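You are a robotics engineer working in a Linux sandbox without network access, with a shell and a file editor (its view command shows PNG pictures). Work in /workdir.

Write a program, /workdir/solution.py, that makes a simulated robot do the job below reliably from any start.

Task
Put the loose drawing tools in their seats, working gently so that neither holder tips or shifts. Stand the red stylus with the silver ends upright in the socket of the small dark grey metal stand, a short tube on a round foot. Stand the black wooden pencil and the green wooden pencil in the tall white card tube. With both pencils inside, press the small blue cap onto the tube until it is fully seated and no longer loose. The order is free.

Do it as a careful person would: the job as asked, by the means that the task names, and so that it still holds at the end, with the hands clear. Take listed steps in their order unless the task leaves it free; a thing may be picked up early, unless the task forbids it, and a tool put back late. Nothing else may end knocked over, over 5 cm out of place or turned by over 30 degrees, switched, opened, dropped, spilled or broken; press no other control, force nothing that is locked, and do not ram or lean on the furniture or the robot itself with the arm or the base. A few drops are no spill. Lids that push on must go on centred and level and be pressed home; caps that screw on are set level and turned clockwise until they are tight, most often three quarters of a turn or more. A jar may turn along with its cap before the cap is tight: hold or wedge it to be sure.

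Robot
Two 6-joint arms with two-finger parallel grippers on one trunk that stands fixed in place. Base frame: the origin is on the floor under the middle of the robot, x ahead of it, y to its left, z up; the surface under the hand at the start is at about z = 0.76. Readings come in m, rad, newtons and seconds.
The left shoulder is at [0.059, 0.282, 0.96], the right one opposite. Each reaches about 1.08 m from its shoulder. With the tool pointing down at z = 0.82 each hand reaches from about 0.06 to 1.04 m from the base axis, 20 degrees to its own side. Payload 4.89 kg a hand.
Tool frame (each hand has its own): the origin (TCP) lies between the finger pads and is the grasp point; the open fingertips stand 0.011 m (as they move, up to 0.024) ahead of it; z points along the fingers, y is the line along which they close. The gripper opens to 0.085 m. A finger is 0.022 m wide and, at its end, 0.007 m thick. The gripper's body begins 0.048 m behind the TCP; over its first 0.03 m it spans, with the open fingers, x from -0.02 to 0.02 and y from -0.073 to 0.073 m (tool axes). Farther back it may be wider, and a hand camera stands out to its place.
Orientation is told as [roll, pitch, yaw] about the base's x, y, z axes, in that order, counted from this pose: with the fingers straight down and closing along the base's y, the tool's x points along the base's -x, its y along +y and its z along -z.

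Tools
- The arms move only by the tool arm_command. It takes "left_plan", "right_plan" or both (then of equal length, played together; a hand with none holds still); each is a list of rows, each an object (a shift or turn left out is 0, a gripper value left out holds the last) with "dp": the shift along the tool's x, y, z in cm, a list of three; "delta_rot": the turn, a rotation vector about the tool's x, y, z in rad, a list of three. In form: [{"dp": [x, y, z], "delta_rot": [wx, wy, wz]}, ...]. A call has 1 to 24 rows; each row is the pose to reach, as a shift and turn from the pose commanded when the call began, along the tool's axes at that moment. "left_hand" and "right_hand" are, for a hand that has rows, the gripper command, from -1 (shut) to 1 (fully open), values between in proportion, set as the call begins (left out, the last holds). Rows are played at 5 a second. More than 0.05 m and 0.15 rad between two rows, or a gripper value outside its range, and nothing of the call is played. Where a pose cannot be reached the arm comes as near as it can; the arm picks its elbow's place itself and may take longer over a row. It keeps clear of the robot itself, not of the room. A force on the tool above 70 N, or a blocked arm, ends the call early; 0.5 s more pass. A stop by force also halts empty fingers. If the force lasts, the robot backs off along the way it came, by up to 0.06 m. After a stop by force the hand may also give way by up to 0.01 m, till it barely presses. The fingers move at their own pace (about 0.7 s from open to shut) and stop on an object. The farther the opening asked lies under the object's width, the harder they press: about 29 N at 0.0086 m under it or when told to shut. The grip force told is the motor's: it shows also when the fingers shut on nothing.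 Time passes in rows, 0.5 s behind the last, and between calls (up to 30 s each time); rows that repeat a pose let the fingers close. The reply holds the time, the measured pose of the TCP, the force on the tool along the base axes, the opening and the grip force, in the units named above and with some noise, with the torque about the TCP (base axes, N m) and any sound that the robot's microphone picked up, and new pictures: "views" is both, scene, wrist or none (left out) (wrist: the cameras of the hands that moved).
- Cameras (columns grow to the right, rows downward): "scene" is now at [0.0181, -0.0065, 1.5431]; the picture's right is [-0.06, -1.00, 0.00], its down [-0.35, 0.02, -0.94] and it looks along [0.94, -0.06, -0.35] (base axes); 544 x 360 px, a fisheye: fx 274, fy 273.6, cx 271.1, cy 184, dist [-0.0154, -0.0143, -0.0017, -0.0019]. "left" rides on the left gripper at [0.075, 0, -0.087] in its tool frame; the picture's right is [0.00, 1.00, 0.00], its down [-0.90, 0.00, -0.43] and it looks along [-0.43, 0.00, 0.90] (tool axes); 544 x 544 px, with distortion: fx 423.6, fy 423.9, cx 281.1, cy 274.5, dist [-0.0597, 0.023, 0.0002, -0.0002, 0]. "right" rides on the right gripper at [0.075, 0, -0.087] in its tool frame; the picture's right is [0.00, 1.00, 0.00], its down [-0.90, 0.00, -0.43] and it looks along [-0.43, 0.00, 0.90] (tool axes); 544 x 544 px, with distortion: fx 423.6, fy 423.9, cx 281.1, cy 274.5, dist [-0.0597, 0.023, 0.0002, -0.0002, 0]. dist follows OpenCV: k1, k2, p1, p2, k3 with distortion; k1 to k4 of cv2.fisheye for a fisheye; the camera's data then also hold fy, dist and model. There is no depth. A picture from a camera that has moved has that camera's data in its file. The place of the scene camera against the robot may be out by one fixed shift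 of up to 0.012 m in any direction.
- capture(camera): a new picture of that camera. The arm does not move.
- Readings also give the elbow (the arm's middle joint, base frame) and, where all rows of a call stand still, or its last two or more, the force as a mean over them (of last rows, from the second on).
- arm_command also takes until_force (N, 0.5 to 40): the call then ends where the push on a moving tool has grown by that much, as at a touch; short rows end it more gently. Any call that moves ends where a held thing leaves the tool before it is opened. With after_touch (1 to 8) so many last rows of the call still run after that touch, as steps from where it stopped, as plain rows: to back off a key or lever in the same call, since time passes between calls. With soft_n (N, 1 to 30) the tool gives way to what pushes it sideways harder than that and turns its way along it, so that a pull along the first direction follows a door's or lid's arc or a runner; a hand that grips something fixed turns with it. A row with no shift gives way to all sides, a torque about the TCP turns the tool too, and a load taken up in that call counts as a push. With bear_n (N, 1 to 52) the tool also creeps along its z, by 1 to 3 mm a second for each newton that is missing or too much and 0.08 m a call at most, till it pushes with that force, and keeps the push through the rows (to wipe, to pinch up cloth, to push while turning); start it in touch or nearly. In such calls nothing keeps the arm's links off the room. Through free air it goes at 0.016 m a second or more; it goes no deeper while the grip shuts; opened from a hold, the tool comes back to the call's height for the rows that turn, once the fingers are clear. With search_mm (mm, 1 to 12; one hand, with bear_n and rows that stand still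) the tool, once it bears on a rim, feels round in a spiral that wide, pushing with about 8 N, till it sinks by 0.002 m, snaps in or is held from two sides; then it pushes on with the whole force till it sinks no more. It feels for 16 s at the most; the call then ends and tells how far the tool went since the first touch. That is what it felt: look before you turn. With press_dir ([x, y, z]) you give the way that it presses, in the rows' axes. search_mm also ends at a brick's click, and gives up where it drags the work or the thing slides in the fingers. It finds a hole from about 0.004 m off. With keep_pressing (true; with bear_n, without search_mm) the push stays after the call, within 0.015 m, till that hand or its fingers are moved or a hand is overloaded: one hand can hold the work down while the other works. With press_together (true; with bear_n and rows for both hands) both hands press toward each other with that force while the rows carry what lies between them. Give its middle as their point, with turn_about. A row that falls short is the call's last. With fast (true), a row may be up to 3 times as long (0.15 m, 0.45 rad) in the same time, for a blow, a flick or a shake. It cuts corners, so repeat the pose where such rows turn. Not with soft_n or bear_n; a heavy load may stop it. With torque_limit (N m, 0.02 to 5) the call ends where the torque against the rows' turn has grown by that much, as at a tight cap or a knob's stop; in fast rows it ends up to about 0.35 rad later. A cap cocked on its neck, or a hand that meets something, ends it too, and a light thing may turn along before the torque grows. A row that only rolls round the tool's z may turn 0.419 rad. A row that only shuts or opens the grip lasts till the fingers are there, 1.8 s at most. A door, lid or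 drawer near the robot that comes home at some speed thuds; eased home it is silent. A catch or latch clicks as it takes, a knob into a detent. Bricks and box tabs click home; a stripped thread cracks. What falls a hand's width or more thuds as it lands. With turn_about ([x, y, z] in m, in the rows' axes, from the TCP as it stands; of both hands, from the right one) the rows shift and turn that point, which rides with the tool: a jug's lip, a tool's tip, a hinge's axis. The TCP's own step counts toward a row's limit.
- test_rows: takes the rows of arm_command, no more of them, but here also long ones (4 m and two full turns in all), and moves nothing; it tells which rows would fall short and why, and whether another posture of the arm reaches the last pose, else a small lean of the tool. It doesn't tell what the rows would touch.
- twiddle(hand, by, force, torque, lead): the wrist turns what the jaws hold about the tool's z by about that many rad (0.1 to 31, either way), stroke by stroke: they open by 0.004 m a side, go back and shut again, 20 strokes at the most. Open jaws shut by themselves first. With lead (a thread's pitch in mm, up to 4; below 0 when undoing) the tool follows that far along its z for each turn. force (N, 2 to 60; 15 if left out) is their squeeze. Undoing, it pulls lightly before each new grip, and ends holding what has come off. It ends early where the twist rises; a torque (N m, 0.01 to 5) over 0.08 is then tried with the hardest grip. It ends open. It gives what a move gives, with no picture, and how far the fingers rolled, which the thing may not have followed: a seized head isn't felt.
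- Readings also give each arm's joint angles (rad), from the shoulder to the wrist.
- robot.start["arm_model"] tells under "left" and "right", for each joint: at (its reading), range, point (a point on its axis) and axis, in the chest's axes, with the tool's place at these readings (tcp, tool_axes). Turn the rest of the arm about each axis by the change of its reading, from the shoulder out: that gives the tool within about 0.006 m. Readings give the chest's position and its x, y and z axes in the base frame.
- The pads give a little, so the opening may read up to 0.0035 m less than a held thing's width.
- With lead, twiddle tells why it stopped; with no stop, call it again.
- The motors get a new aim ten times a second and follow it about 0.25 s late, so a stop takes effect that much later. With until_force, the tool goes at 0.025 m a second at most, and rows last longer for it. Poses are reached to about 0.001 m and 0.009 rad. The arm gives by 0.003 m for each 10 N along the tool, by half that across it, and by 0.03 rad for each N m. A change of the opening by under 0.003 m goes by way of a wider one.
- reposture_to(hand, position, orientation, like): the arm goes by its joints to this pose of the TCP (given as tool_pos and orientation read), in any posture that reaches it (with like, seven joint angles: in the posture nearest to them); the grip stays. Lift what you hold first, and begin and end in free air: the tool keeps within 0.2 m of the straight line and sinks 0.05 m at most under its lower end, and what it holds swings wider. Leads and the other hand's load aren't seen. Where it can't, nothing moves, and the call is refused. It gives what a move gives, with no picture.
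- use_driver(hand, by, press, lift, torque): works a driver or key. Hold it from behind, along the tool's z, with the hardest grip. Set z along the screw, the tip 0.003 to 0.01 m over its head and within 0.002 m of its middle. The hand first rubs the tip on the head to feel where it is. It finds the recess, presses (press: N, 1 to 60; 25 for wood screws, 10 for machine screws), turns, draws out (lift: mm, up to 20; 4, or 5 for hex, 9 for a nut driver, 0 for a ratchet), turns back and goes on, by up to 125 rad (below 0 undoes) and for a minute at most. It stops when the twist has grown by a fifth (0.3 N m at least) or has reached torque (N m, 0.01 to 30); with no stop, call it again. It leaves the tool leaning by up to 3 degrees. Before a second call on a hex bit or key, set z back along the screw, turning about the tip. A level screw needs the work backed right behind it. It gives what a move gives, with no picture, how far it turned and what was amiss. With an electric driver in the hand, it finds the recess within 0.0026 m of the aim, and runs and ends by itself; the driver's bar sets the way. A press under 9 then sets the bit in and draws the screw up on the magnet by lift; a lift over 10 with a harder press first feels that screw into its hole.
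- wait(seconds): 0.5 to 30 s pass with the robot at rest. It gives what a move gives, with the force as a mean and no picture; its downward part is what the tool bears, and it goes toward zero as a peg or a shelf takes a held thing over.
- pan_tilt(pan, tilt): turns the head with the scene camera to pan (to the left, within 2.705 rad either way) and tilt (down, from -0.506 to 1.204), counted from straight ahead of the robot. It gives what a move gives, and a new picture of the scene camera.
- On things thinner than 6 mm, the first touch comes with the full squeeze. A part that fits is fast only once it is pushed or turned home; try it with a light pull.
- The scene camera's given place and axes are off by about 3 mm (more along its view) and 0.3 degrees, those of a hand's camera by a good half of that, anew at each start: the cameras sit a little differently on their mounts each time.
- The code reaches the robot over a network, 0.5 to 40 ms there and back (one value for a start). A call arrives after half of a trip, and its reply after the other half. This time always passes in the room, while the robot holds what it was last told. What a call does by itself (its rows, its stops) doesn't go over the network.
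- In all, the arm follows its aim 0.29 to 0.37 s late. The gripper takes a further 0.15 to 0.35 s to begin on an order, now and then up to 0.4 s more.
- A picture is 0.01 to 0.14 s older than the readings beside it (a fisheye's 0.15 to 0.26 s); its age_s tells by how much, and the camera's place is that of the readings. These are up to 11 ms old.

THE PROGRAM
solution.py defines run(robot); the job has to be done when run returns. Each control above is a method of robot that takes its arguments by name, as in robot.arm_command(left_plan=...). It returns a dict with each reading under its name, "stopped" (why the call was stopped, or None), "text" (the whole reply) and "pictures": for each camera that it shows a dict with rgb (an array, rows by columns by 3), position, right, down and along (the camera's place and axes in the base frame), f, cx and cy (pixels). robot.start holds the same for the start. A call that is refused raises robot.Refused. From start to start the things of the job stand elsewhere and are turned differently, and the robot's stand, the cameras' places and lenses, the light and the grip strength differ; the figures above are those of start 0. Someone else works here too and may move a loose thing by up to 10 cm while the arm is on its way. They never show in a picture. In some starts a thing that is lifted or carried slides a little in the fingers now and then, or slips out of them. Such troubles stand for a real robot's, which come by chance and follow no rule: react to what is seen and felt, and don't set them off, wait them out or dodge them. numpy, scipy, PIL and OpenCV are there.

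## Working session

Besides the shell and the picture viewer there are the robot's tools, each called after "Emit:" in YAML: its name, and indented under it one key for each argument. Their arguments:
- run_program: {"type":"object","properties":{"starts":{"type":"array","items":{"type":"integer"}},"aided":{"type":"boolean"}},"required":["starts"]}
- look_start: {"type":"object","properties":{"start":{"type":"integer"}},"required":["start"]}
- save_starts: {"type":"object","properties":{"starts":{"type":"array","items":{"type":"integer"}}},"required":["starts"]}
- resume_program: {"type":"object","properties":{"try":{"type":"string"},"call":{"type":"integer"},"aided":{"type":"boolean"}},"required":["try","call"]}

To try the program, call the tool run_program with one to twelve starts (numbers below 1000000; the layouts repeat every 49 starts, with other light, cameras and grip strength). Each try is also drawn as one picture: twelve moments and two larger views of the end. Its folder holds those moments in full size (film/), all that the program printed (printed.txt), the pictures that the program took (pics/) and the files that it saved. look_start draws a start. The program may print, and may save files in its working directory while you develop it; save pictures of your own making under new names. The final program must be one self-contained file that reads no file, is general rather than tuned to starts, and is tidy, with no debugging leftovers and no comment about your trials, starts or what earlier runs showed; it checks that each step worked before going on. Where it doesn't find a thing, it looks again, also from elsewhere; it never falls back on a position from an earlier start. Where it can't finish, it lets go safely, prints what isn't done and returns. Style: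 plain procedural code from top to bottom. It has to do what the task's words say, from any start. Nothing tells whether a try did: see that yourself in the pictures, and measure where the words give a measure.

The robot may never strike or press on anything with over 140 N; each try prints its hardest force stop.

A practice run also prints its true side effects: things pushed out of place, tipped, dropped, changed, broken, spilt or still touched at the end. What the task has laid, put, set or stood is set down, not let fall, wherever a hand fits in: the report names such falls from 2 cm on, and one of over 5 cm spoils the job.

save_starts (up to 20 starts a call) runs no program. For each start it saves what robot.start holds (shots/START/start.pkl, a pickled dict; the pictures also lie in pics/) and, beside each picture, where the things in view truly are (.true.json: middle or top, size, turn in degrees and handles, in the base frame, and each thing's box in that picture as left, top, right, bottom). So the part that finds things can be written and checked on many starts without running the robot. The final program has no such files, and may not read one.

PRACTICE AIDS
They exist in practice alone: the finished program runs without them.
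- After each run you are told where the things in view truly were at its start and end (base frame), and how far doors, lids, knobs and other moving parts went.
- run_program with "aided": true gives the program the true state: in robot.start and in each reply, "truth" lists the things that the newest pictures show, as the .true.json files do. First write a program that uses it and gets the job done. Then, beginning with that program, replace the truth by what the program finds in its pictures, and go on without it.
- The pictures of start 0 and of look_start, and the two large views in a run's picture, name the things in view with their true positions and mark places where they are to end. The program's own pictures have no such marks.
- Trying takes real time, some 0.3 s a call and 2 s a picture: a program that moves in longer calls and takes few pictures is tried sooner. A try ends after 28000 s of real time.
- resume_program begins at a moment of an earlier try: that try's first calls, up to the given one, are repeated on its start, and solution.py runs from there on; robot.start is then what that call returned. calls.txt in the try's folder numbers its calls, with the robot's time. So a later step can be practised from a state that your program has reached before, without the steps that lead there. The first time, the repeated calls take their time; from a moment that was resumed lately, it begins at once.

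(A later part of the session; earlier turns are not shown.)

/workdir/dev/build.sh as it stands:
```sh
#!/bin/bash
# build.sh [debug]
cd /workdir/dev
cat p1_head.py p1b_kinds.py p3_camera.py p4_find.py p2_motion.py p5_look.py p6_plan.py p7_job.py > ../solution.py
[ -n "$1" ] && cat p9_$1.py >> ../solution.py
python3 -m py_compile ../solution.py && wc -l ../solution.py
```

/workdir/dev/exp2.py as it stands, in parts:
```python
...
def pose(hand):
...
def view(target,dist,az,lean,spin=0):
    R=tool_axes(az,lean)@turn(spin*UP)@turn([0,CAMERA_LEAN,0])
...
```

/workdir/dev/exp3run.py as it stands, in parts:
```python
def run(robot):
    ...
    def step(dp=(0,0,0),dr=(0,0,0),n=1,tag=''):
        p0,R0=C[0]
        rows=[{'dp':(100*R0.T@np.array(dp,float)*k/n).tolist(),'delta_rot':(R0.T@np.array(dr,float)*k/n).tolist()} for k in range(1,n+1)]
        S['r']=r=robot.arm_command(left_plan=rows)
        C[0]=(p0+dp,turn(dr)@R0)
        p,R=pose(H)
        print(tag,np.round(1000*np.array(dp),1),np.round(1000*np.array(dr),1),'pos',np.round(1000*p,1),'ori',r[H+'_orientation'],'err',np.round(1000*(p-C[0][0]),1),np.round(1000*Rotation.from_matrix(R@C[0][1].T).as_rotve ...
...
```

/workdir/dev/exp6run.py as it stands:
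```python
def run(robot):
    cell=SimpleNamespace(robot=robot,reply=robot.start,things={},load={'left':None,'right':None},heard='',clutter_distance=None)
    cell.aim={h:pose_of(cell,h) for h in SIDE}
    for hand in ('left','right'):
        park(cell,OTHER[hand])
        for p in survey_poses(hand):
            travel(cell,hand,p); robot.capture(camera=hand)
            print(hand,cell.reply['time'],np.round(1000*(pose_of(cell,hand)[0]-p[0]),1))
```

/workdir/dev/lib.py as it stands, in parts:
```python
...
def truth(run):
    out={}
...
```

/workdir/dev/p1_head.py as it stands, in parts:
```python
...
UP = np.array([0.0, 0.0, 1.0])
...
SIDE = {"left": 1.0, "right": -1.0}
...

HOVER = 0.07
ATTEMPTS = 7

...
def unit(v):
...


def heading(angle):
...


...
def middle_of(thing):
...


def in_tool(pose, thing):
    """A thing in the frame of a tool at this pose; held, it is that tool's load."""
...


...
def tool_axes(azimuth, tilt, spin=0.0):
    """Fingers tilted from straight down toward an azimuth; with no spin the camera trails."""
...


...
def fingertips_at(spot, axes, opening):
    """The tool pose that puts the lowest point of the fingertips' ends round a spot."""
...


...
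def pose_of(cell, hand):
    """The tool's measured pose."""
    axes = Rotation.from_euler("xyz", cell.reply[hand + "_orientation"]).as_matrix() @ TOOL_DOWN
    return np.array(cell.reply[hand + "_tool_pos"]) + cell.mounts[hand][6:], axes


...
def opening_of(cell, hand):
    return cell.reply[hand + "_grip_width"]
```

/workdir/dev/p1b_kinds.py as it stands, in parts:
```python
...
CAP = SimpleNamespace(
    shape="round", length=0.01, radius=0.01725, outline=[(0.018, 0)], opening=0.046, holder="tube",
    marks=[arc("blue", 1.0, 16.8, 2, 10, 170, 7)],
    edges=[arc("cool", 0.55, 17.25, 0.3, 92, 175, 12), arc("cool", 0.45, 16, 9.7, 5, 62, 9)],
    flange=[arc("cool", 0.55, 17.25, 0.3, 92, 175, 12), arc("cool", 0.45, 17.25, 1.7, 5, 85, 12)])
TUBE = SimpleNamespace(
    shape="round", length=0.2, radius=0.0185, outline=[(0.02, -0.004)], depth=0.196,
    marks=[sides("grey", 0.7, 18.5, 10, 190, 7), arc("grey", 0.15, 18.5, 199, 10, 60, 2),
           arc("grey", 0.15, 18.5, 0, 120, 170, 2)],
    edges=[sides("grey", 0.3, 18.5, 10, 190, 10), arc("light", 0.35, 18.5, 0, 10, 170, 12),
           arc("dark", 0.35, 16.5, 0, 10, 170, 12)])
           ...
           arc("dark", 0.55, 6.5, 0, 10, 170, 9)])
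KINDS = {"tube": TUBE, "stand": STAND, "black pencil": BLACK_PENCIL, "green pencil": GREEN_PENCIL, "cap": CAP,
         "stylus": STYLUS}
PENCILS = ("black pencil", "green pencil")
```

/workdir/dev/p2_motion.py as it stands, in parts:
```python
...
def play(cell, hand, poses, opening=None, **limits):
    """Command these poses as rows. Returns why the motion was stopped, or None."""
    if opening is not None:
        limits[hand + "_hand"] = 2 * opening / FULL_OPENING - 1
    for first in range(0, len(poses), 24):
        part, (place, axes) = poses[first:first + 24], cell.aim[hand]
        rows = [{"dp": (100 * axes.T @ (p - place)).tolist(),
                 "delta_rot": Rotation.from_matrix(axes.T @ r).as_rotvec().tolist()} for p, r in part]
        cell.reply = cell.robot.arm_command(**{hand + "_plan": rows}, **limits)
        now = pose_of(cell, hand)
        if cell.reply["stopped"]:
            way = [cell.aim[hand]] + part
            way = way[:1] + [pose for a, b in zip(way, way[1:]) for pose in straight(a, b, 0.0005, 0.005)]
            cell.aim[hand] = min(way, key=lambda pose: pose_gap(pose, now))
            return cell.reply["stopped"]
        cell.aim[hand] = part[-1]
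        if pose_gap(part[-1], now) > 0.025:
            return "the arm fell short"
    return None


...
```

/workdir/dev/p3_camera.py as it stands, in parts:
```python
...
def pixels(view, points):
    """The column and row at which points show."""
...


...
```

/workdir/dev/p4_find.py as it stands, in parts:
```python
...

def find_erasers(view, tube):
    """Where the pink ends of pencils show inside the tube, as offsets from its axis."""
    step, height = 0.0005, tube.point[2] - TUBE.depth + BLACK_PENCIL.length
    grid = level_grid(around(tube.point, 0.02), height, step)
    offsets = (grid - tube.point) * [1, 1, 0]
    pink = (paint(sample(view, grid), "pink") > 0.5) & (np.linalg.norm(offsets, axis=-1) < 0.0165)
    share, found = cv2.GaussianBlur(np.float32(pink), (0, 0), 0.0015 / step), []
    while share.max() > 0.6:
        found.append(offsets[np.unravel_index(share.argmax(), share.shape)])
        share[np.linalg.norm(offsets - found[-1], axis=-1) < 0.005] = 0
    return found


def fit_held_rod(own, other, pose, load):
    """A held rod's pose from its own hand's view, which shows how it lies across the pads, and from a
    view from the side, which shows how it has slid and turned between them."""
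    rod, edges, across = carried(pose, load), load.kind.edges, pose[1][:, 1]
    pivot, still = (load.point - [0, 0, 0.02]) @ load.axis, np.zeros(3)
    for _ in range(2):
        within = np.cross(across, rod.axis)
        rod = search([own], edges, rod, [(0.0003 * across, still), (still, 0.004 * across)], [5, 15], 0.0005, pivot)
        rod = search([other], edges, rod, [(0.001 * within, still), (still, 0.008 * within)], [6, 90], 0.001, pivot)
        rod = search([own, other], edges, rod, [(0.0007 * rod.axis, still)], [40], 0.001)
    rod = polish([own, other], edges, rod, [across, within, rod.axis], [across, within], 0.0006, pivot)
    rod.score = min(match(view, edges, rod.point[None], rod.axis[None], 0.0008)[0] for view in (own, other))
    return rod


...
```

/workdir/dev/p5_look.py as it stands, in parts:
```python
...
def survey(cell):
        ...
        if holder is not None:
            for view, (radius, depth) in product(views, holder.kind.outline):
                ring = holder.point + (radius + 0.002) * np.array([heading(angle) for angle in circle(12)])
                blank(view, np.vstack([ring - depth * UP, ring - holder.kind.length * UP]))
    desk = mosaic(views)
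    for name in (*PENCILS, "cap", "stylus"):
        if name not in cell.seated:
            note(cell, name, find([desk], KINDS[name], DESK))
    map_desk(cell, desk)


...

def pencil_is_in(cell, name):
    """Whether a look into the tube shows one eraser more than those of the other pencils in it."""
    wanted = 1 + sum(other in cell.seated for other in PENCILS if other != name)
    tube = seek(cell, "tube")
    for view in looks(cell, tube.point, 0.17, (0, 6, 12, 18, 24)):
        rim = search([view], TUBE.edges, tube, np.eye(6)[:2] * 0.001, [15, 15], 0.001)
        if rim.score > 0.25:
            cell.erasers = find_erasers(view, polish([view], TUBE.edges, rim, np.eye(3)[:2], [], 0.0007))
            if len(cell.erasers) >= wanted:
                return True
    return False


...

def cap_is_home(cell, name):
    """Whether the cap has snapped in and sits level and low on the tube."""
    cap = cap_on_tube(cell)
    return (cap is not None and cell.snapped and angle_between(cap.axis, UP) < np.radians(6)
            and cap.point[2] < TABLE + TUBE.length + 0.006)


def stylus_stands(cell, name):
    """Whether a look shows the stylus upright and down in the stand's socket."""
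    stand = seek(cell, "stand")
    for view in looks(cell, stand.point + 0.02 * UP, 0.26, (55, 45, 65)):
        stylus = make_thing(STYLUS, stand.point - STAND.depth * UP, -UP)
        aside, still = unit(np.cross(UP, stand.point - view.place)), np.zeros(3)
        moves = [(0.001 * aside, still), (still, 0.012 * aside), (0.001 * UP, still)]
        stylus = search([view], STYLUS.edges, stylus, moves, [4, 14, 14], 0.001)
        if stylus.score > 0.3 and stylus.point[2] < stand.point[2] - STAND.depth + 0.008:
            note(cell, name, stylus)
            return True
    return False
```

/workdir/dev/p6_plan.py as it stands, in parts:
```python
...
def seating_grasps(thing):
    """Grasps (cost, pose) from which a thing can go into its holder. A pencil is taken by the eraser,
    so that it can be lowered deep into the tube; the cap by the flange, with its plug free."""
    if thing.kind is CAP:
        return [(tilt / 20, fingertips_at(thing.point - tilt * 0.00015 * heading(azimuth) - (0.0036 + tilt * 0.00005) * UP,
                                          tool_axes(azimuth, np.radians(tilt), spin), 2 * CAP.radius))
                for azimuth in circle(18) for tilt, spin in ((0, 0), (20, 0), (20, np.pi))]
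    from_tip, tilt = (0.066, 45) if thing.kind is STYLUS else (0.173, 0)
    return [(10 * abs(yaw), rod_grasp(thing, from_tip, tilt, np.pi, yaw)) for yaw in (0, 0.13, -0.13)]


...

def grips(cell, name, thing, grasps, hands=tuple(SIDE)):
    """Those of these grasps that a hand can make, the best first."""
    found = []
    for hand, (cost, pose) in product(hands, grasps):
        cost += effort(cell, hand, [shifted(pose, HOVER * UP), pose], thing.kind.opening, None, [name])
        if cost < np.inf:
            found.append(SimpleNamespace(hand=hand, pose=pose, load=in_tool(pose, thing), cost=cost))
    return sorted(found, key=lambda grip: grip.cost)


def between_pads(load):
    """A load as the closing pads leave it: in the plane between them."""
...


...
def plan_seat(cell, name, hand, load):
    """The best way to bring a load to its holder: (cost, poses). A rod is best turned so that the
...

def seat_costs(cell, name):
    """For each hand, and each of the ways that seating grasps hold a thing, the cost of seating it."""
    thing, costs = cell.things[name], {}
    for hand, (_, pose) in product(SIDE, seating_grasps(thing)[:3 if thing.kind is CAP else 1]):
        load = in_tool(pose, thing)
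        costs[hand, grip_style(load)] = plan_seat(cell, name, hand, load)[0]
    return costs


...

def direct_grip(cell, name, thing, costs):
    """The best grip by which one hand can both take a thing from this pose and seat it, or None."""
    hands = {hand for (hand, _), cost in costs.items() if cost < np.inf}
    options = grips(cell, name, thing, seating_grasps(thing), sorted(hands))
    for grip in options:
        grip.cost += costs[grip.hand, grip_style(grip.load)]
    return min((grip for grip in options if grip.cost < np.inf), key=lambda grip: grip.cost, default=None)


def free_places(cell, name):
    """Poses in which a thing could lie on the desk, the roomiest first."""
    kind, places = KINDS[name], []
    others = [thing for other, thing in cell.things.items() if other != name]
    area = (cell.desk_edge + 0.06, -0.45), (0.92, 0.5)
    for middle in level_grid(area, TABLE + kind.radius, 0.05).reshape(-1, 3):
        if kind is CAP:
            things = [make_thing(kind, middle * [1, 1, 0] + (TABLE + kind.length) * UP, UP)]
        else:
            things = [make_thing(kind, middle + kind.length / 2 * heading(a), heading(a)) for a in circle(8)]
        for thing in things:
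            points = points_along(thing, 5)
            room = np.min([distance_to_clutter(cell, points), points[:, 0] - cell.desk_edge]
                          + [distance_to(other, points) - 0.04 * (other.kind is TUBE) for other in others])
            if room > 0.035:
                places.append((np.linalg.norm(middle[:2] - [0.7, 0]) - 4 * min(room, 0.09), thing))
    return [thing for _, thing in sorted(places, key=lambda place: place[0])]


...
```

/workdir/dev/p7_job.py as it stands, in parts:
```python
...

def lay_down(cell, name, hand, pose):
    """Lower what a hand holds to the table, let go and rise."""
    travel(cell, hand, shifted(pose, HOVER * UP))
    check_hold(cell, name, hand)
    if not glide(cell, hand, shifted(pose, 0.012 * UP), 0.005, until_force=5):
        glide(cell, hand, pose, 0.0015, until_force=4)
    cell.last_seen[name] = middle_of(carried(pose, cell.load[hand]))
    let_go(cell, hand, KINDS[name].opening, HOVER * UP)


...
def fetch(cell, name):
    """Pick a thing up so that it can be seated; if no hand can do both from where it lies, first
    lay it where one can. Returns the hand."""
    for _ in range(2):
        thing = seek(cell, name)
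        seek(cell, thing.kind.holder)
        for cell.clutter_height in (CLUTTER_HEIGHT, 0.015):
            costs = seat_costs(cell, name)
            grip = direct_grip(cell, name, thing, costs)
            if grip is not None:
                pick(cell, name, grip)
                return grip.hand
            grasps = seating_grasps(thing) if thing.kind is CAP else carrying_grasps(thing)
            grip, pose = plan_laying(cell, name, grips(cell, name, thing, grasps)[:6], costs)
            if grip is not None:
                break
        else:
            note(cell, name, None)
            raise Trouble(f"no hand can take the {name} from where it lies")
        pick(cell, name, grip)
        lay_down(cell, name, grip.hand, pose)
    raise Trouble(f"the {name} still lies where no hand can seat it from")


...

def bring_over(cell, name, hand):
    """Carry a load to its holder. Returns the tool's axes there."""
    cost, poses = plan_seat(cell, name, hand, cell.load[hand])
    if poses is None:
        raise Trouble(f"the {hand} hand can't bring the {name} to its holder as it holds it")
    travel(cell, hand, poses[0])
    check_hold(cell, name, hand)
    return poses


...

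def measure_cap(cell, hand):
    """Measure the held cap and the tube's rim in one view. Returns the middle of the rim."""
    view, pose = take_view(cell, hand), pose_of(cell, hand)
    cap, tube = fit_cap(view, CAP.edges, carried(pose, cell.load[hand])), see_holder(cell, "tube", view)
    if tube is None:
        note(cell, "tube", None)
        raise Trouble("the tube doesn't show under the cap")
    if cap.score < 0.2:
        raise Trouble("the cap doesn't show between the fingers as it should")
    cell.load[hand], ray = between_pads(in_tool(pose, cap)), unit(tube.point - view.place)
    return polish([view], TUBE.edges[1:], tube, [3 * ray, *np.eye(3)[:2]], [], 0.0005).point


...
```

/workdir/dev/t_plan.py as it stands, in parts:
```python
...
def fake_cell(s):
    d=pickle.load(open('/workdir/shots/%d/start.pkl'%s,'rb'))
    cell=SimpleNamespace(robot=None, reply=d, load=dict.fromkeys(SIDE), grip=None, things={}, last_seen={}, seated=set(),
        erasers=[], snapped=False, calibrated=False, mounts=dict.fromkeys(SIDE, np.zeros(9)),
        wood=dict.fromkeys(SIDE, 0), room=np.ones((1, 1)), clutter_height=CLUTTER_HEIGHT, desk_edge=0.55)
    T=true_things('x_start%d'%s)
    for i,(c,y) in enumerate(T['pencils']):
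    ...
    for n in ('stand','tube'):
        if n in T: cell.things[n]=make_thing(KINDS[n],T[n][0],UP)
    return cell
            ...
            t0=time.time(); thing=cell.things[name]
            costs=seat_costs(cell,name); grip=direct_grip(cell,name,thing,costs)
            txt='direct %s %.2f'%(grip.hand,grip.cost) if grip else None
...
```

```bash
cd /workdir && sed -i 's/make_thing(KINDS\[n\],T\[n\]\[0\],UP)/make_thing(KINDS[n],T[n][0]*[1,1,0]+(TABLE+KINDS[n].length)*UP,UP)/' dev/t_plan.py && python3 dev/z.py; python3 dev/t_plan.py $(seq 0 29) 2>&1 | sed 's/np.float64//g; s/[()]//g; s/'"'"'//g; s/left/L/g; s/right/R/g; s/ pencil//g' | tail -n +15
```

```text
[1.73000000e-01 3.32468592e-17 2.08649015e-02] [1.00000000e+00 1.71562488e-16 0.00000000e+00]
0 right [-0.34  0.2   2.29  4.07  1.23 -0.  ] [0.13  0.104 0.085 0.072 0.037 0.012] [0.022]
30 right [-0.63  0.3   2.15  4.02  0.42 -0.  ] [0.13  0.104 0.085 0.072 0.037 0.012] [0.022]
60 right None [ 0.661 -0.419  1.163] [ 0.661 -0.419  0.973] [ 0.5   0.87 -0.  ] [ 0. -0. -1.]
90 right None [ 0.671 -0.422  1.163] [ 0.671 -0.422  0.973] [ 0.  1. -0.] [ 0. -0. -1.]
120 right None [ 0.681 -0.419  1.163] [ 0.681 -0.419  0.973] [-0.5   0.87 -0.  ] [ 0. -0. -1.]
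150 right None [ 0.689 -0.411  1.163] [ 0.689 -0.411  0.973] [-0.87  0.5  -0.  ] [ 0.  0. -1.]
180 right None [ 0.692 -0.401  1.163] [ 0.692 -0.401  0.973] [-1.  0. -0.] [ 0.  0. -1.]
210 right None [ 0.689 -0.391  1.163] [ 0.689 -0.391  0.973] [-0.87 -0.5  -0.  ] [ 0.  0. -1.]
240 right None [ 0.681 -0.383  1.163] [ 0.681 -0.383  0.973] [-0.5  -0.87 -0.  ] [-0.  0. -1.]
270 right None [ 0.671 -0.38   1.163] [ 0.671 -0.38   0.973] [-0. -1. -0.] [-0.  0. -1.]
300 right None [ 0.661 -0.383  1.163] [ 0.661 -0.383  0.973] [ 0.5  -0.87 -0.  ] [-0.  0. -1.]
330 right [ 0.04  0.33  2.11  4.01  2.14 -0.  ] [0.13  0.104 0.085 0.072 0.037 0.012] [0.022]
0 {black: [0.72, 0.37], green: [0.93, 0.27], stylus: [0.78, 0.19], cap: [0.67, -0.2], stand: [1.02, 0.01], tube: [0.72, -0.05]}
   black {L, 6: 1.52, R, 6: 1.64} direct L 1.52 0.1s
   green {L, 6: 1.52, R, 6: 1.64} direct L 1.63 0.1s
   cap {L, 0: 0.25, L, -1: 0.09, L, 1: 0.45, R, 0: 0.07, R, -1: 0.11, R, 1: 0.34} direct R 0.07 0.6s
   stylus {L, 3: 1.92, R, 3: 2.0} direct L 1.92 0.0s
1 {black: [0.88, 0.2], green: [0.64, 0.23], stylus: [0.73, -0.08], cap: [0.62, -0.25], stand: [0.96, 0.13], tube: [0.54, -0.41]}
   black {L, 6: 1.43, R, 6: 4.31} direct L 1.43 0.0s
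   green {L, 6: 1.43, R, 6: 4.31} direct L 1.43 0.0s
   cap {L, 0: inf, L, -1: inf, L, 1: inf, R, 0: 0.01, R, -1: 0.22, R, 1: 0.11} direct R 0.46 0.4s
   stylus {L, 3: 1.84, R, 3: 2.2} direct L 4.07 0.0s
2 {black: [0.61, 0.2], green: [0.78, 0.24], stylus: [0.69, -0.01], cap: [0.67, -0.25], stand: [0.96, 0.18], tube: [0.92, -0.1]}
   black {L, 6: 1.48, R, 6: 1.47} direct L 1.48 0.1s
   green {L, 6: 1.48, R, 6: 1.47} direct L 1.48 0.1s
   cap {L, 0: inf, L, -1: inf, L, 1: inf, R, 0: inf, R, -1: 0.81, R, 1: 1.82} direct R 1.81 0.2s
   stylus {L, 3: 1.85, R, 3: 2.78} direct L 1.85 0.0s
3 {black: [0.61, 0.27], green: [0.77, 0.34], stylus: [0.56, -0.04], cap: [0.57, -0.2], stand: [0.79, 0.0], tube: [0.6, -0.3]}
   black {L, 6: 1.43, R, 6: 3.37} direct L 1.43 0.1s
   green {L, 6: 1.43, R, 6: 3.37} direct L 1.43 0.0s
   cap {L, 0: inf, L, -1: 0.27, L, 1: 1.15, R, 0: 0.01, R, -1: 0.15, R, 1: 0.12} direct R 0.01 0.5s
   stylus {L, 3: 1.87, R, 3: 2.14} direct R 2.14 0.1s
4 {black: [0.64, 0.4], green: [0.76, 0.45], stylus: [0.94, -0.02], cap: [0.62, -0.25], stand: [0.86, 0.23], tube: [0.65, -0.42]}
   black {L, 6: 1.38, R, 6: 3.3} direct L 1.65 0.0s
   green {L, 6: 1.38, R, 6: 3.3} direct L 1.38 0.0s
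   cap {L, 0: inf, L, -1: inf, L, 1: inf, R, 0: 0.01, R, -1: 0.15, R, 1: 0.13} direct R 0.01 0.4s
   stylus {L, 3: 1.88, R, 3: 1.8} RELAY R 1.10 to [ 0.72 -0.01  0.79] 0.3s
5 {black: [0.89, 0.09], green: [0.82, 0.5], stylus: [0.82, 0.29], cap: [0.67, -0.25], stand: [0.94, -0.06], tube: [0.99, -0.27]}
   black {L, 6: inf, R, 6: 1.53} RELAY L 0.47 to [ 0.71 -0.    0.78] 0.5s
   green {L, 6: inf, R, 6: 1.53} RELAY L 0.00 to [ 0.71 -0.    0.78] 0.5s
   cap {L, 0: inf, L, -1: inf, L, 1: inf, R, 0: inf, R, -1: inf, R, 1: inf} FAIL 0.7s
   stylus {L, 3: 1.8, R, 3: 1.83} RELAY L 0.00 to [ 0.71 -0.    0.78] 0.3s
6 {black: [0.71, 0.23], green: [0.79, 0.26], stylus: [0.71, 0.07], cap: [0.57, -0.2], stand: [0.82, 0.12], tube: [0.6, 0.03]}
   black {L, 6: 2.26, R, 6: 1.98} direct R 2.01 0.1s
   green {L, 6: 2.26, R, 6: 1.98} direct L 2.26 0.1s
   cap {L, 0: 0.04, L, -1: 0.14, L, 1: 0.16, R, 0: 0.04, R, -1: 0.13, R, 1: 0.25} direct L 0.04 0.7s
   stylus {L, 3: 1.89, R, 3: 1.83} RELAY L 0.48 to [ 0.76 -0.06  0.78] 0.4s
7 {black: [0.61, 0.03], green: [0.59, 0.32], stylus: [0.72, 0.18], cap: [0.62, -0.3], stand: [0.79, 0.07], tube: [0.55, -0.28]}
   black {L, 6: 1.46, R, 6: 3.86} direct L 1.46 0.1s
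   green {L, 6: 1.46, R, 6: 3.86} direct L 1.46 0.0s
   cap {L, 0: 1.23, L, -1: 0.06, L, 1: 0.55, R, 0: 0.01, R, -1: 0.16, R, 1: 0.11} direct R 1.56 0.5s
   stylus {L, 3: 1.89, R, 3: 1.89} direct L 1.89 0.1s
8 {black: [0.83, 0.2], green: [0.76, 0.5], stylus: [0.62, -0.03], cap: [0.62, -0.2], stand: [0.69, 0.11], tube: [0.67, -0.4]}
   black {L, 6: 1.43, R, 6: 2.76} direct L 1.43 0.0s
   green {L, 6: 1.43, R, 6: 2.76} direct L 1.43 0.0s
   cap {L, 0: inf, L, -1: inf, L, 1: inf, R, 0: 0.02, R, -1: 0.15, R, 1: 0.14} direct R 0.02 0.4s
   stylus {L, 3: 1.92, R, 3: 1.87} direct R 1.87 0.1s
9 {black: [0.71, 0.35], green: [0.8, 0.24], stylus: [0.83, 0.12], cap: [0.67, -0.25], stand: [0.71, -0.08], tube: [0.89, -0.27]}
   black {L, 6: inf, R, 6: 1.55} RELAY L 0.00 to [0.66 0.1  0.78] 0.5s
   green {L, 6: inf, R, 6: 1.55} RELAY L 0.00 to [0.66 0.1  0.78] 0.4s
   cap {L, 0: inf, L, -1: inf, L, 1: inf, R, 0: 0.97, R, -1: 0.06, R, 1: 0.55} direct R 0.97 0.3s
   stylus {L, 3: 1.87, R, 3: 1.92} RELAY L 0.00 to [0.71 0.1  0.78] 0.4s
10 {black: [0.78, 0.26], green: [0.76, 0.46], stylus: [0.86, -0.1], cap: [0.62, -0.25], stand: [0.97, 0.25], tube: [0.68, -0.44]}
   black {L, 6: 1.81, R, 6: 2.75} direct L 1.81 0.1s
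   green {L, 6: 1.81, R, 6: 2.75} direct L 1.81 0.0s
   cap {L, 0: inf, L, -1: inf, L, 1: inf, R, 0: 0.01, R, -1: 0.15, R, 1: 0.14} direct R 0.01 0.4s
   stylus {L, 3: 1.85, R, 3: inf} direct L 3.84 0.0s
11 {black: [0.58, 0.51], green: [0.76, 0.22], stylus: [0.63, 0.14], cap: [0.62, -0.2], stand: [0.96, 0.19], tube: [0.72, -0.25]}
   black {L, 6: 1.45, R, 6: 2.17} direct L 1.45 0.1s
   green {L, 6: 1.45, R, 6: 2.17} direct L 1.45 0.1s
   cap {L, 0: inf, L, -1: inf, L, 1: inf, R, 0: 0.03, R, -1: 0.13, R, 1: 0.18} direct R 0.03 0.4s
   stylus {L, 3: 1.85, R, 3: inf} direct L 1.85 0.0s
12 {black: [0.66, 0.13], green: [0.71, 0.44], stylus: [0.63, -0.11], cap: [0.62, -0.3], stand: [0.9, -0.03], tube: [0.87, -0.22]}
   black {L, 6: 1.53, R, 6: 1.57} direct L 1.53 0.1s
   green {L, 6: 1.53, R, 6: 1.57} direct L 1.53 0.0s
   cap {L, 0: inf, L, -1: inf, L, 1: inf, R, 0: 0.75, R, -1: 0.07, R, 1: 0.49} direct R 0.75 0.3s
   stylus {L, 3: 1.82, R, 3: 1.83} direct L 1.82 0.1s
13 {black: [0.52, 0.31], green: [0.9, 0.15], stylus: [0.64, -0.11], cap: [0.57, -0.25], stand: [0.57, 0.01], tube: [0.71, -0.24]}
   black {L, 6: 1.59, R, 6: 2.23} direct L 1.59 0.1s
   green {L, 6: 1.59, R, 6: 2.23} RELAY L 0.07 to [0.71 0.05 0.78] 0.5s
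   cap {L, 0: inf, L, -1: inf, L, 1: inf, R, 0: 0.03, R, -1: 0.14, R, 1: 0.16} direct R 0.03 0.4s
   stylus {L, 3: 1.94, R, 3: 1.94} direct R 1.94 0.1s
14 {black: [0.6, 0.48], green: [0.78, 0.47], stylus: [0.64, -0.02], cap: [0.62, -0.2], stand: [0.92, 0.18], tube: [0.88, -0.24]}
   black {L, 6: 1.65, R, 6: 1.56} direct L 1.65 0.1s
   green {L, 6: 1.65, R, 6: 1.56} direct L 1.65 0.1s
   cap {L, 0: inf, L, -1: inf, L, 1: inf, R, 0: 0.92, R, -1: 0.07, R, 1: 0.56} direct R 0.92 0.3s
   stylus {L, 3: 1.86, R, 3: 1.91} direct L 1.87 0.0s
15 {black: [0.63, 0.51], green: [0.88, 0.23], stylus: [0.63, -0.05], cap: [0.62, -0.25], stand: [0.84, -0.03], tube: [0.92, -0.13]}
   black {L, 6: 1.49, R, 6: 1.51} direct L 1.49 0.1s
   green {L, 6: 1.49, R, 6: 1.51} direct L 2.42 0.1s
   cap {L, 0: inf, L, -1: inf, L, 1: inf, R, 0: inf, R, -1: 0.29, R, 1: 1.2} direct R 1.29 0.2s
   stylus {L, 3: 1.84, R, 3: 1.86} direct L 1.84 0.1s
16 {black: [0.85, 0.38], green: [0.84, 0.1], stylus: [0.66, 0.19], cap: [0.62, -0.25], stand: [0.96, 0.18], tube: [0.64, -0.44]}
   black {L, 6: 1.54, R, 6: 3.42} direct L 1.54 0.0s
   green {L, 6: 1.54, R, 6: 3.42} RELAY L 0.00 to [ 0.71 -0.    0.78] 0.5s
   cap {L, 0: inf, L, -1: inf, L, 1: inf, R, 0: 0.0, R, -1: 0.15, R, 1: 0.13} direct R 0.00 0.4s
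   stylus {L, 3: 1.85, R, 3: inf} direct L 1.93 0.0s
17 {black: [0.62, 0.25], green: [1.0, 0.19], stylus: [0.88, -0.15], cap: [0.62, -0.3], stand: [0.62, 0.03], tube: [0.82, -0.33]}
   black {L, 6: 2.33, R, 6: 1.67} direct R 1.67 0.1s
   green {L, 6: 2.33, R, 6: 1.67} RELAY L 1.33 to [ 0.71 -0.05  0.79] 0.5s
   cap {L, 0: inf, L, -1: inf, L, 1: inf, R, 0: 0.08, R, -1: 0.11, R, 1: 0.37} direct R 0.08 0.4s
   stylus {L, 3: 1.93, R, 3: 1.92} RELAY R 0.72 to [ 0.71 -0.05  0.78] 0.4s
18 {black: [0.84, 0.37], green: [0.68, 0.36], stylus: [0.65, 0.06], cap: [0.67, -0.25], stand: [0.86, 0.1], tube: [0.83, -0.14]}
   black {L, 6: 1.42, R, 6: 1.57} direct L 1.42 0.1s
   green {L, 6: 1.42, R, 6: 1.57} direct L 1.42 0.1s
   cap {L, 0: inf, L, -1: inf, L, 1: inf, R, 0: 0.5, R, -1: 0.08, R, 1: 0.45} direct R 0.50 0.3s
   stylus {L, 3: 1.87, R, 3: 1.82} direct R 1.82 0.1s
19 {black: [0.75, 0.45], green: [0.59, 0.25], stylus: [0.65, 0.14], cap: [0.62, -0.25], stand: [0.82, 0.02], tube: [0.88, -0.19]}
   black {L, 6: 1.43, R, 6: 1.57} direct L 1.43 0.1s
   green {L, 6: 1.43, R, 6: 1.57} direct L 1.43 0.0s
   cap {L, 0: inf, L, -1: inf, L, 1: inf, R, 0: 1.39, R, -1: 0.07, R, 1: 0.58} direct R 1.07 0.3s
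   stylus {L, 3: 1.86, R, 3: 1.85} direct L 1.86 0.1s
20 {black: [0.68, 0.42], green: [0.63, 0.22], stylus: [0.81, 0.21], cap: [0.62, -0.2], stand: [1.02, 0.25], tube: [0.74, -0.4]}
   black {L, 6: 2.58, R, 6: 2.25} direct L 2.58 0.0s
   green {L, 6: 2.58, R, 6: 2.25} direct L 2.58 0.0s
   cap {L, 0: inf, L, -1: inf, L, 1: inf, R, 0: 0.04, R, -1: 0.14, R, 1: 0.19} direct R 0.04 0.4s
   stylus {L, 3: 1.83, R, 3: inf} RELAY L 0.00 to [ 0.71 -0.    0.78] 0.4s
21 {black: [0.64, 0.4], green: [0.98, 0.23], stylus: [0.64, 0.08], cap: [0.62, -0.3], stand: [0.88, -0.11], tube: [0.8, -0.42]}
   black {L, 6: inf, R, 6: 1.9} RELAY L 0.00 to [ 0.71 -0.    0.78] 0.5s
   green {L, 6: inf, R, 6: 1.9} RELAY L 0.67 to [0.71 0.   0.79] 0.4s
   cap {L, 0: inf, L, -1: inf, L, 1: inf, R, 0: 0.06, R, -1: 0.12, R, 1: 0.28} direct R 0.06 0.4s
   stylus {L, 3: 1.81, R, 3: 1.87} direct L 1.81 0.1s
22 {black: [0.58, 0.05], green: [0.85, 0.01], stylus: [0.73, -0.2], cap: [0.62, -0.3], stand: [0.96, -0.0], tube: [0.6, -0.42]}
   black {L, 6: 1.41, R, 6: 3.9} direct L 1.41 0.0s
   green {L, 6: 1.41, R, 6: 3.9} direct L 2.29 0.0s
   cap {L, 0: inf, L, -1: inf, L, 1: inf, R, 0: 0.01, R, -1: 0.15, R, 1: 0.12} direct R 0.01 0.4s
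   stylus {L, 3: 1.8, R, 3: 1.8} RELAY R 0.00 to [ 0.71 -0.    0.78] 0.4s
23 {black: [0.79, 0.32], green: [0.94, 0.14], stylus: [0.72, 0.01], cap: [0.62, -0.25], stand: [0.64, 0.18], tube: [0.77, -0.32]}
   black {L, 6: 1.44, R, 6: 2.02} direct L 1.44 0.1s
   green {L, 6: 1.44, R, 6: 2.02} direct L 1.77 0.1s
   cap {L, 0: inf, L, -1: inf, L, 1: inf, R, 0: 0.05, R, -1: 0.13, R, 1: 0.25} direct R 0.05 0.4s
   stylus {L, 3: 1.94, R, 3: 1.87} direct R 3.61 0.1s
24 {black: [0.78, 0.51], green: [0.9, 0.21], stylus: [0.58, -0.01], cap: [0.62, -0.2], stand: [0.96, -0.0], tube: [0.8, -0.14]}
   black {L, 6: 1.44, R, 6: 1.59} direct L 1.44 0.1s
   green {L, 6: 1.44, R, 6: 1.59} RELAY L 0.00 to [0.76 0.05 0.78] 0.7s
   cap {L, 0: inf, L, -1: inf, L, 1: inf, R, 0: 0.1, R, -1: 0.1, R, 1: 0.38} direct R 0.10 0.4s
   stylus {L, 3: 1.8, R, 3: inf} direct L 1.80 0.0s
25 {black: [0.55, 0.3], green: [0.77, 0.33], stylus: [0.51, -0.03], cap: [0.57, -0.3], stand: [0.72, -0.04], tube: [0.64, -0.29]}
   black {L, 6: 1.43, R, 6: 3.05} direct L 1.43 0.1s
   green {L, 6: 1.43, R, 6: 3.05} direct L 1.43 0.1s
   cap {L, 0: inf, L, -1: 0.77, L, 1: 1.75, R, 0: 0.0, R, -1: 0.15, R, 1: 0.13} direct R 2.01 0.5s
   stylus {L, 3: 1.87, R, 3: 1.9} direct R 1.91 0.1s
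26 {black: [0.69, 0.22], green: [0.72, 0.41], stylus: [0.97, -0.09], cap: [0.67, -0.3], stand: [0.9, 0.23], tube: [0.73, -0.2]}
   black {L, 6: 1.45, R, 6: 2.02} direct L 1.45 0.1s
   green {L, 6: 1.45, R, 6: 2.02} direct L 1.45 0.1s
   cap {L, 0: inf, L, -1: 0.67, L, 1: 1.72, R, 0: 0.06, R, -1: 0.13, R, 1: 0.24} direct R 0.06 0.5s
   stylus {L, 3: 1.87, R, 3: 2.16} RELAY R 2.02 to [ 0.71 -0.    0.79] 0.4s
27 {black: [0.76, 0.49], green: [0.67, 0.12], stylus: [0.85, -0.15], cap: [0.67, -0.25], stand: [0.96, -0.01], tube: [0.76, -0.17]}
   black {L, 6: 1.44, R, 6: 1.81} direct L 1.44 0.1s
   green {L, 6: 1.44, R, 6: 1.81} direct L 1.44 0.1s
   cap {L, 0: inf, L, -1: 0.77, L, 1: 1.74, R, 0: 0.07, R, -1: 0.12, R, 1: 0.3} direct R 0.07 0.5s
   stylus {L, 3: 1.8, R, 3: 3.64} RELAY R 0.71 to [ 0.71 -0.    0.78] 0.4s
28 {black: [0.54, 0.31], green: [0.73, 0.08], stylus: [0.56, 0.06], cap: [0.62, -0.25], stand: [0.86, 0.18], tube: [0.85, -0.29]}
   black {L, 6: 2.07, R, 6: 1.56} direct L 2.07 0.0s
   green {L, 6: 2.07, R, 6: 1.56} direct R 1.96 0.1s
   cap {L, 0: inf, L, -1: inf, L, 1: inf, R, 0: 0.15, R, -1: 0.09, R, 1: 0.4} direct R 0.15 0.4s
   stylus {L, 3: 1.88, R, 3: 1.8} direct R 1.81 0.1s
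29 {black: [0.7, 0.08], green: [0.59, 0.29], stylus: [0.62, -0.11], stand: [0.78, -0.12], tube: [0.73, -0.38]}
   black {L, 6: 1.59, R, 6: 2.34} direct L 1.59 0.1s
   green {L, 6: 1.59, R, 6: 2.34} direct L 1.59 0.0s
  missing cap
   stylus {L, 3: 1.84, R, 3: 1.9} direct R 1.90 0.1s
```

```bash
cd /workdir && python3 - <<'EOF'
import re
p='dev/p6_plan.py'; s=open(p).read()
old=s[s.index("    if thing.kind is CAP:\n        return [(tilt / 20"):s.index("    from_tip, tilt = (0.066")]
new='''    if thing.kind is CAP:
        return [(cost, fingertips_at(thing.point - back * heading(azimuth) - depth * UP,
                                     tool_axes(azimuth, np.radians(tilt), spin), 2 * CAP.radius))
                for azimuth in circle(18) for cost, tilt, spin, back, depth in CAP_GRASPS]
'''
s=s.replace(old,new)
old=s[s.index("def seat_costs"):s.index("def free_places")]
new='''def direct_grip(cell, name, thing, costs):
    """The best grip by which one hand can both take a thing from this pose and seat it, or None.
    The cost of seating is kept in `costs` for each hand and way of holding."""
    options = grips(cell, name, thing, seating_grasps(thing))
    for grip in options:
        load = between_pads(grip.load)
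        way = grip.hand, round(load.axis[0], 1)
        if way not in costs:
            costs[way] = plan_seat(cell, name, grip.hand, load)[0]
        grip.cost += costs[way]
    return min((grip for grip in options if grip.cost < np.inf), key=lambda grip: grip.cost, default=None)


'''
s=s.replace(old,new)
s=s.replace("def grips(cell, name, thing, grasps, hands=tuple(SIDE)):","def grips(cell, name, thing, grasps):").replace("product(hands, grasps)","product(SIDE, grasps)")
open(p,'w').write(s)
p='dev/p7_job.py'; s=open(p).read()
s=s.replace("costs = seat_costs(cell, name)","costs = {}")
open(p,'w').write(s)
p='dev/p1_head.py'; s=open(p).read()
s=s.replace("HOVER = 0.07\n",'''# Ways to take the cap: cost, the fingers' tilt in degrees and their spin, and how far back from the
# cap's middle and under its top their lowest corner goes.
CAP_GRASPS = [(0, 0, 0, 0, 0.0036), (1, 20, 0, 0.003, 0.0046), (2, 20, np.pi, 0.003, 0.0046), (2.5, 36, 0, 0.001, 0.005)]

HOVER = 0.07
''')
open(p,'w').write(s)
p='dev/t_plan.py'; s=open(p).read()
s=s.replace("costs=seat_costs(cell,name)","costs={}")
open(p,'w').write(s)
EOF
python3 dev/t_plan.py 2 5 15 2>&1 | sed 's/np.float64//g; s/[()]//g; s/'"'"'//g; s/left/L/g; s/right/R/g; s/ pencil//g' | tail -n +15
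cat > dev/z.py <<'EOF'
import sys; sys.path.insert(0,'/workdir/dev')
from t_plan import *
cell=fake_cell(5)
for n in (*PENCILS,'stylus','stand'): del cell.things[n]
for y in np.arange(0.15,-0.56,-0.1):
    row=''
    for x in np.arange(0.5,1.12,0.04):
        cell.things['tube'].point[:2]=x,y
        c={}; cell.things['cap'].point[:2]=0.6,(-0.2 if y<-0.3 or x>0.75 else -0.35)
        g_=direct_grip(cell,'cap',cell.things['cap'],c)
        row+=' %s%+2d'%(g_.hand[0],round(np.degrees(np.arcsin(g_.load.axis[0]))/10)) if g_ else '  - '
    print('%5.2f'%y,row)
print('     ',''.join('%4d'%round(100*x) for x in np.arange(0.5,1.12,0.04)))
EOF
python3 dev/z.py; cat shots/8/pics/000_scene.true.json | head -c 1500; ls runs/009_start8; grep -n -i "truth" dev/exp6run.py | head
```

```text
2 {black: [0.61, 0.2], green: [0.78, 0.24], stylus: [0.69, -0.01], cap: [0.67, -0.25], stand: [0.96, 0.18], tube: [0.92, -0.1]}
   black {L, 1.0: 1.48, R, 1.0: 1.47} direct L 1.48 0.1s
   green {L, 1.0: 1.48} direct L 1.48 0.0s
   cap {R, 0.0: inf, L, 0.0: inf, L, -0.3: inf, R, -0.3: 0.81, L, 0.3: inf, R, 0.3: 1.82, L, -0.6: inf, R, -0.6: 0.17} direct R 1.81 0.4s
   stylus {L, 0.7: 1.85, R, 0.7: 2.78} direct L 1.85 0.1s
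5 {black: [0.89, 0.09], green: [0.82, 0.5], stylus: [0.82, 0.29], cap: [0.67, -0.25], stand: [0.94, -0.06], tube: [0.99, -0.27]}
   black {L, 1.0: inf, R, 1.0: 1.53} RELAY L 0.47 to [ 0.71 -0.    0.78] 0.6s
   green {L, 1.0: inf, R, 1.0: 1.53} RELAY L 0.00 to [ 0.71 -0.    0.78] 0.5s
   cap {R, 0.0: inf, L, 0.0: inf, L, -0.3: inf, R, -0.3: inf, L, 0.3: inf, R, 0.3: inf, L, -0.6: inf, R, -0.6: 0.15} direct R 2.65 0.4s
   stylus {L, 0.7: 1.8, R, 0.7: 1.83} RELAY L 0.00 to [ 0.71 -0.    0.78] 0.4s
15 {black: [0.63, 0.51], green: [0.88, 0.23], stylus: [0.63, -0.05], cap: [0.62, -0.25], stand: [0.84, -0.03], tube: [0.92, -0.13]}
   black {L, 1.0: 1.49} direct L 1.49 0.0s
   green {L, 1.0: 1.49} direct L 2.42 0.0s
   cap {L, 0.0: inf, R, 0.0: inf, L, -0.3: inf, R, -0.3: 0.29, L, 0.3: inf, R, 0.3: 1.2, L, -0.6: inf, R, -0.6: 0.18} direct R 1.29 0.4s
   stylus {L, 0.7: 1.84, R, 0.7: 1.86} direct L 1.84 0.1s
 0.15  r+0 r+0 r+0 r+0 r+0 r-2 r-2 l+0 l+0 l+0 l-2 l-2 l-4  -   -   - 
 0.05  r+0 r+0 r+0 r+0 r+0 r+0 r+0 l+0 l+0 l-2 l-2 l-4 l-4  -   -   - 
-0.05  r+0 r+0 r+0 r+0 r+0 r+0 r+0 r+0 r+0 r-2 r-2 r-4 r-4  -   -   - 
-0.15  r+0 r+0 r+0 r+0 r+0 r+0 r+0 r+0 r+0 r+0 r-2 r-2 r-4  -   -   - 
-0.25  r+0 r+0 r+0 r+0 r+0 r+0 r+0 r+0 r+0 r+0 r-2 r-2 r-4 r-4  -   - 
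-0.35  r+0 r+0 r+0 r+0 r+0 r+0 r+0 r+0 r+0 r+0 r+0 r-2 r-2 r-4  -   - 
-0.45  r+0 r+0 r+0 r+0 r+0 r+0 r+0 r+0 r+0 r+0 r+0 r-2 r-2 r-4  -   - 
-0.55  r+0 r+0 r+0 r+0 r+0 r+0 r+0 r+0 r+0 r+0 r-2 r-2 r-4 r-4  -   - 
        50  54  58  62  66  70  74  78  82  86  90  94  98 102 106 110
{"time_s": 0.0, "things": [{"name": "stylus", "centre": [0.625, -0.032, 0.765], "size": [0.122, 0.014, 0.009], "yaw": 160.0, "tilt": 3, "foot_top_z": [0.76, 0.77], "box": [276, 227, 290, 252]}, {"name": "stylus stand", "top": [0.692, 0.112, 0.768], "size": [0.019, 0.019], "yaw": -179.0}, {"name": "drawing pencil", "centre": [0.826, 0.201, 0.764], "size": [0.172, 0.008, 0.008], "yaw": -104.0, "tilt": 0, "foot_top_z": [0.76, 0.768], "box": [208, 195, 247, 204]}, {"name": "pencil tube", "top": [0.671, -0.401, 0.764], "size": [0.023, 0.023], "yaw": -90.0}, {"name": "drawing pencil", "centre": [0.755, 0.5, 0.764], "size": [0.172, 0.008, 0.008], "yaw": -107.0, "tilt": 0, "foot_top_z": [0.76, 0.768], "box": [138, 204, 170, 215]}, {"name": "card tube", "centre": [0.671, -0.401, 0.86], "size": [0.037, 0.037, 0.2], "yaw": -90.0, "tilt": 0, "foot_top_z": [0.76, 0.96], "box": [376, 184, 401, 232]}, {"name": "blue cap", "centre": [0.62, -0.2, 0.765], "size": [0.034, 0.034, 0.01], "yaw": -90.0, "tilt": 0, "foot_top_z": [0.76, 0.77], "box": [327, 235, 338, 244]}, {"name": "stylus stand", "centre": [0.692, 0.112, 0.785], "size": [0.048, 0.048, 0.05], "yaw": -179.0, "tilt": 0, "foot_top_z": [0.76, 0.81], "box": [239, 213, 252, 229]}]}calls.txt
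film
film.png
pics
printed.txt
solution.py
```

```bash
cd /workdir && python3 - <<'EOF'
p='dev/p1_head.py'; s=open(p).read()
s=s.replace("CAP_GRASPS = [(0, 0, 0, 0, 0.0036), (1, 20, 0, 0.003, 0.0046), (2, 20, np.pi, 0.003, 0.0046), (2.5, 36, 0, 0.001, 0.005)]",
"CAP_GRASPS = [(0, 0, 0, 0, 0.0036), (1, 20, 0, 0.003, 0.0046), (2, 20, np.pi, 0.003, 0.0046),\n              (2.5, 36, 0, 0.001, 0.005), (4, 50, np.pi, -0.0005, 0.005)]")
open(p,'w').write(s)
EOF
cat > dev/p9_debug.py <<'EOF'


# ================================================================ development only
import time as _time, pickle as _pickle, traceback as _tb
np.set_printoptions(precision=4, suppress=True, linewidth=200)
_S = SimpleNamespace(cell=None, n=0, truth=[], k=0)
def _log(*a): print("[%d t=%.0f]" % (_S.n, _S.cell.reply.get("time", 0) if _S.cell else 0), *a)
def _th(t): return "None" if t is None else "pt %s ax %s sc %.2f" % (t.point, np.round(t.axis, 3), t.score)
def _kind(k): return next(n for n, v in KINDS.items() if v is k)
class _Proxy:
    def __init__(s, r): s.r, s.start, s.Refused = r, r.start, r.Refused
    def __getattr__(s, name):
        f = getattr(s.r, name)
        def call(**kw):
            _S.n += 1
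            out = f(**kw)
            if out.get("truth"): _S.truth = out["truth"]
            if name == "arm_command" and (out["stopped"] or out.get("heard")):
                h = "left" if "left_plan" in kw else "right"
                _log("   stop:", out["stopped"], "| heard:", out.get("heard"), h, out[h + "_tool_pos"], "F", out[h + "_force"], "w", out[h + "_grip_width"])
            return out
        return call
def _truth(*names):
    tr = _S.truth.get("things", []) if isinstance(_S.truth, dict) else _S.truth
    for t in tr:
        if t["name"] in names and "centre" in t:
            print("        truth", t["name"], t["centre"], "yaw", t["yaw"], "tilt", t.get("tilt"), t.get("foot_top_z"))
_TN = {"tube": "card tube", "stand": "stylus stand", "black pencil": "drawing pencil", "green pencil": "drawing pencil", "cap": "blue cap", "stylus": "stylus"}
def _wrap(name, before=None, after=None):
    f = globals()[name]
    def g(*a, **k):
        if a and isinstance(a[0], SimpleNamespace) and hasattr(a[0], "robot"): _S.cell = a[0]
        if before: before(*a, **k)
        t0 = _time.process_time()
        r = f(*a, **k)
        if after: after(r, _time.process_time() - t0, *a, **k)
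        return r
    globals()[name] = g
def _show(c): return np.clip(np.nan_to_num(np.exp(c + np.log([178, 100, 38])) - 8), 0, 255).astype(np.uint8)[..., ::-1].copy()
def _crop(view, thing, probes, half, size=400):
    mid = thing.point - thing.axis * min(thing.kind.length / 2, 0.01 if thing.kind.shape == "round" else 1)
    c = pixels(view, mid); r = max(half * view.focus[0] / np.linalg.norm(view.place - mid), 20); zoom = size / (2 * r)
    M = np.array([[zoom, 0, size / 2 - zoom * c[0]], [0, zoom, size / 2 - zoom * c[1]]])
    im = cv2.warpAffine(_show(view.colours), M, (size, size), flags=cv2.INTER_CUBIC)
    a = unit(np.cross(thing.axis, view.place - thing.point + 1e-6)); F = np.array([a, np.cross(a, thing.axis), -thing.axis])
    for n, w, e, o in probes:
        for m in (1, -1):
            for p in pixels(view, thing.point + (e * [m, 1, 1]) @ F):
                p = M @ [*p, 1]
                if np.abs(p).max() < 5000: cv2.circle(im, tuple(np.round(p * 4).astype(int).tolist()), 4, (0, 255, 0), -1, cv2.LINE_AA, 2)
    return im
def _save(tag, ims):
    _S.k += 1
    for im in ims: cv2.putText(im, "%d %s" % (_S.n, tag), (4, 16), 0, 0.55, (255, 255, 255), 2)
    cv2.imwrite("dbg_%02d_%s.png" % (_S.k, tag), np.hstack(ims))
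def _after_find(r, dt, views, kind, area, least=0.45):
    _log("  find", _kind(kind), _th(r), "mid", None if r is None else middle_of(r), "%.1fs" % dt)
    if len(views) == 1 and views[0].focus[0] < 1000: _truth(_TN[_kind(kind)])
_wrap("find", after=_after_find)
def _after_rod(r, dt, own, other, pose, load):
    l = in_tool(pose, r)
    _log("  held rod", _th(r), "mid", middle_of(r), "| load", l.point, np.round(l.axis, 3), "was", load.point, np.round(load.axis, 3), "%.1fs" % dt)
    _truth(_TN[_kind(load.kind)])
    _save("rod", [_crop(v, r, r.kind.edges, 0.62 * r.kind.length) for v in (own, other)])
_wrap("fit_held_rod", after=_after_rod)
def _after_cap(r, dt, view, probes, cap):
    _log("  cap fit", _th(r), "was", _th(cap), "%.1fs" % dt); _truth("blue cap", "card tube")
    _save("cap", [_crop(view, r, probes, 0.035)])
_wrap("fit_cap", after=_after_cap)
def _after_er(r, dt, view, tube):
    _log("  erasers", np.round(r, 4).tolist(), "tube", _th(tube)); _save("erasers", [_crop(view, tube, TUBE.edges[1:], 0.035)])
_wrap("find_erasers", after=_after_er)
_wrap("measure_cap", after=lambda r, dt, cell, hand: _log("  rim", r, "load", _th(cell.load[hand])))
_wrap("pick", before=lambda cell, name, grip: _log("PICK", name, grip.hand, grip.pose[0], "z", np.round(grip.pose[1][:, 2], 2), "cost %.2f" % grip.cost),
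      after=lambda r, dt, cell, name, grip: _log("  picked w=%.4f" % opening_of(cell, grip.hand), _th(grip.load)))
_wrap("lay_down", before=lambda cell, name, hand, pose: _log("LAY", name, hand, pose[0]))
_wrap("let_go", before=lambda cell, hand, *a: _log("  let go at", pose_of(cell, hand)[0], "F", cell.reply[hand + "_force"], "w", opening_of(cell, hand)))
_wrap("bring_over", after=lambda r, dt, cell, name, hand: _log("  over", r[0][0], "z", np.round(r[0][1][:, 2], 2), "w", opening_of(cell, hand)))
_wrap("seek", before=lambda cell, name: None if name in cell.things else _log("SEEK", name, cell.last_seen.get(name)))
_wrap("survey", before=lambda cell: _log("SURVEY"), after=lambda r, dt, cell: _log("  surveyed %.0fs cpu, edge %.3f" % (dt, cell.desk_edge), cell.mounts))
def _after_map(r, dt, cell, desk):
    im = _show(desk.colours); im[cell.room == 0] = im[cell.room == 0] // 2 + np.uint8([0, 0, 120]); cv2.imwrite("dbg_map%d.png" % _S.n, im[::-1, ::-1])
_wrap("map_desk", after=_after_map)
for _n in ("pencil_is_in", "cap_is_home", "stylus_stands"):
    _wrap(_n, after=lambda r, dt, cell, name, _n=_n: _log("CHECK", _n, name, r, _th(cell.things.get(name))))
_wrap("park", before=lambda cell, hand: _log("  park", hand))
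_run = run
def run(robot):
    try:
        _run(_Proxy(robot))
    except Exception:
        print(_tb.format_exc())
    _log("end")
EOF
cd dev && ./build.sh debug
```

```text
1400 ../solution.py
```

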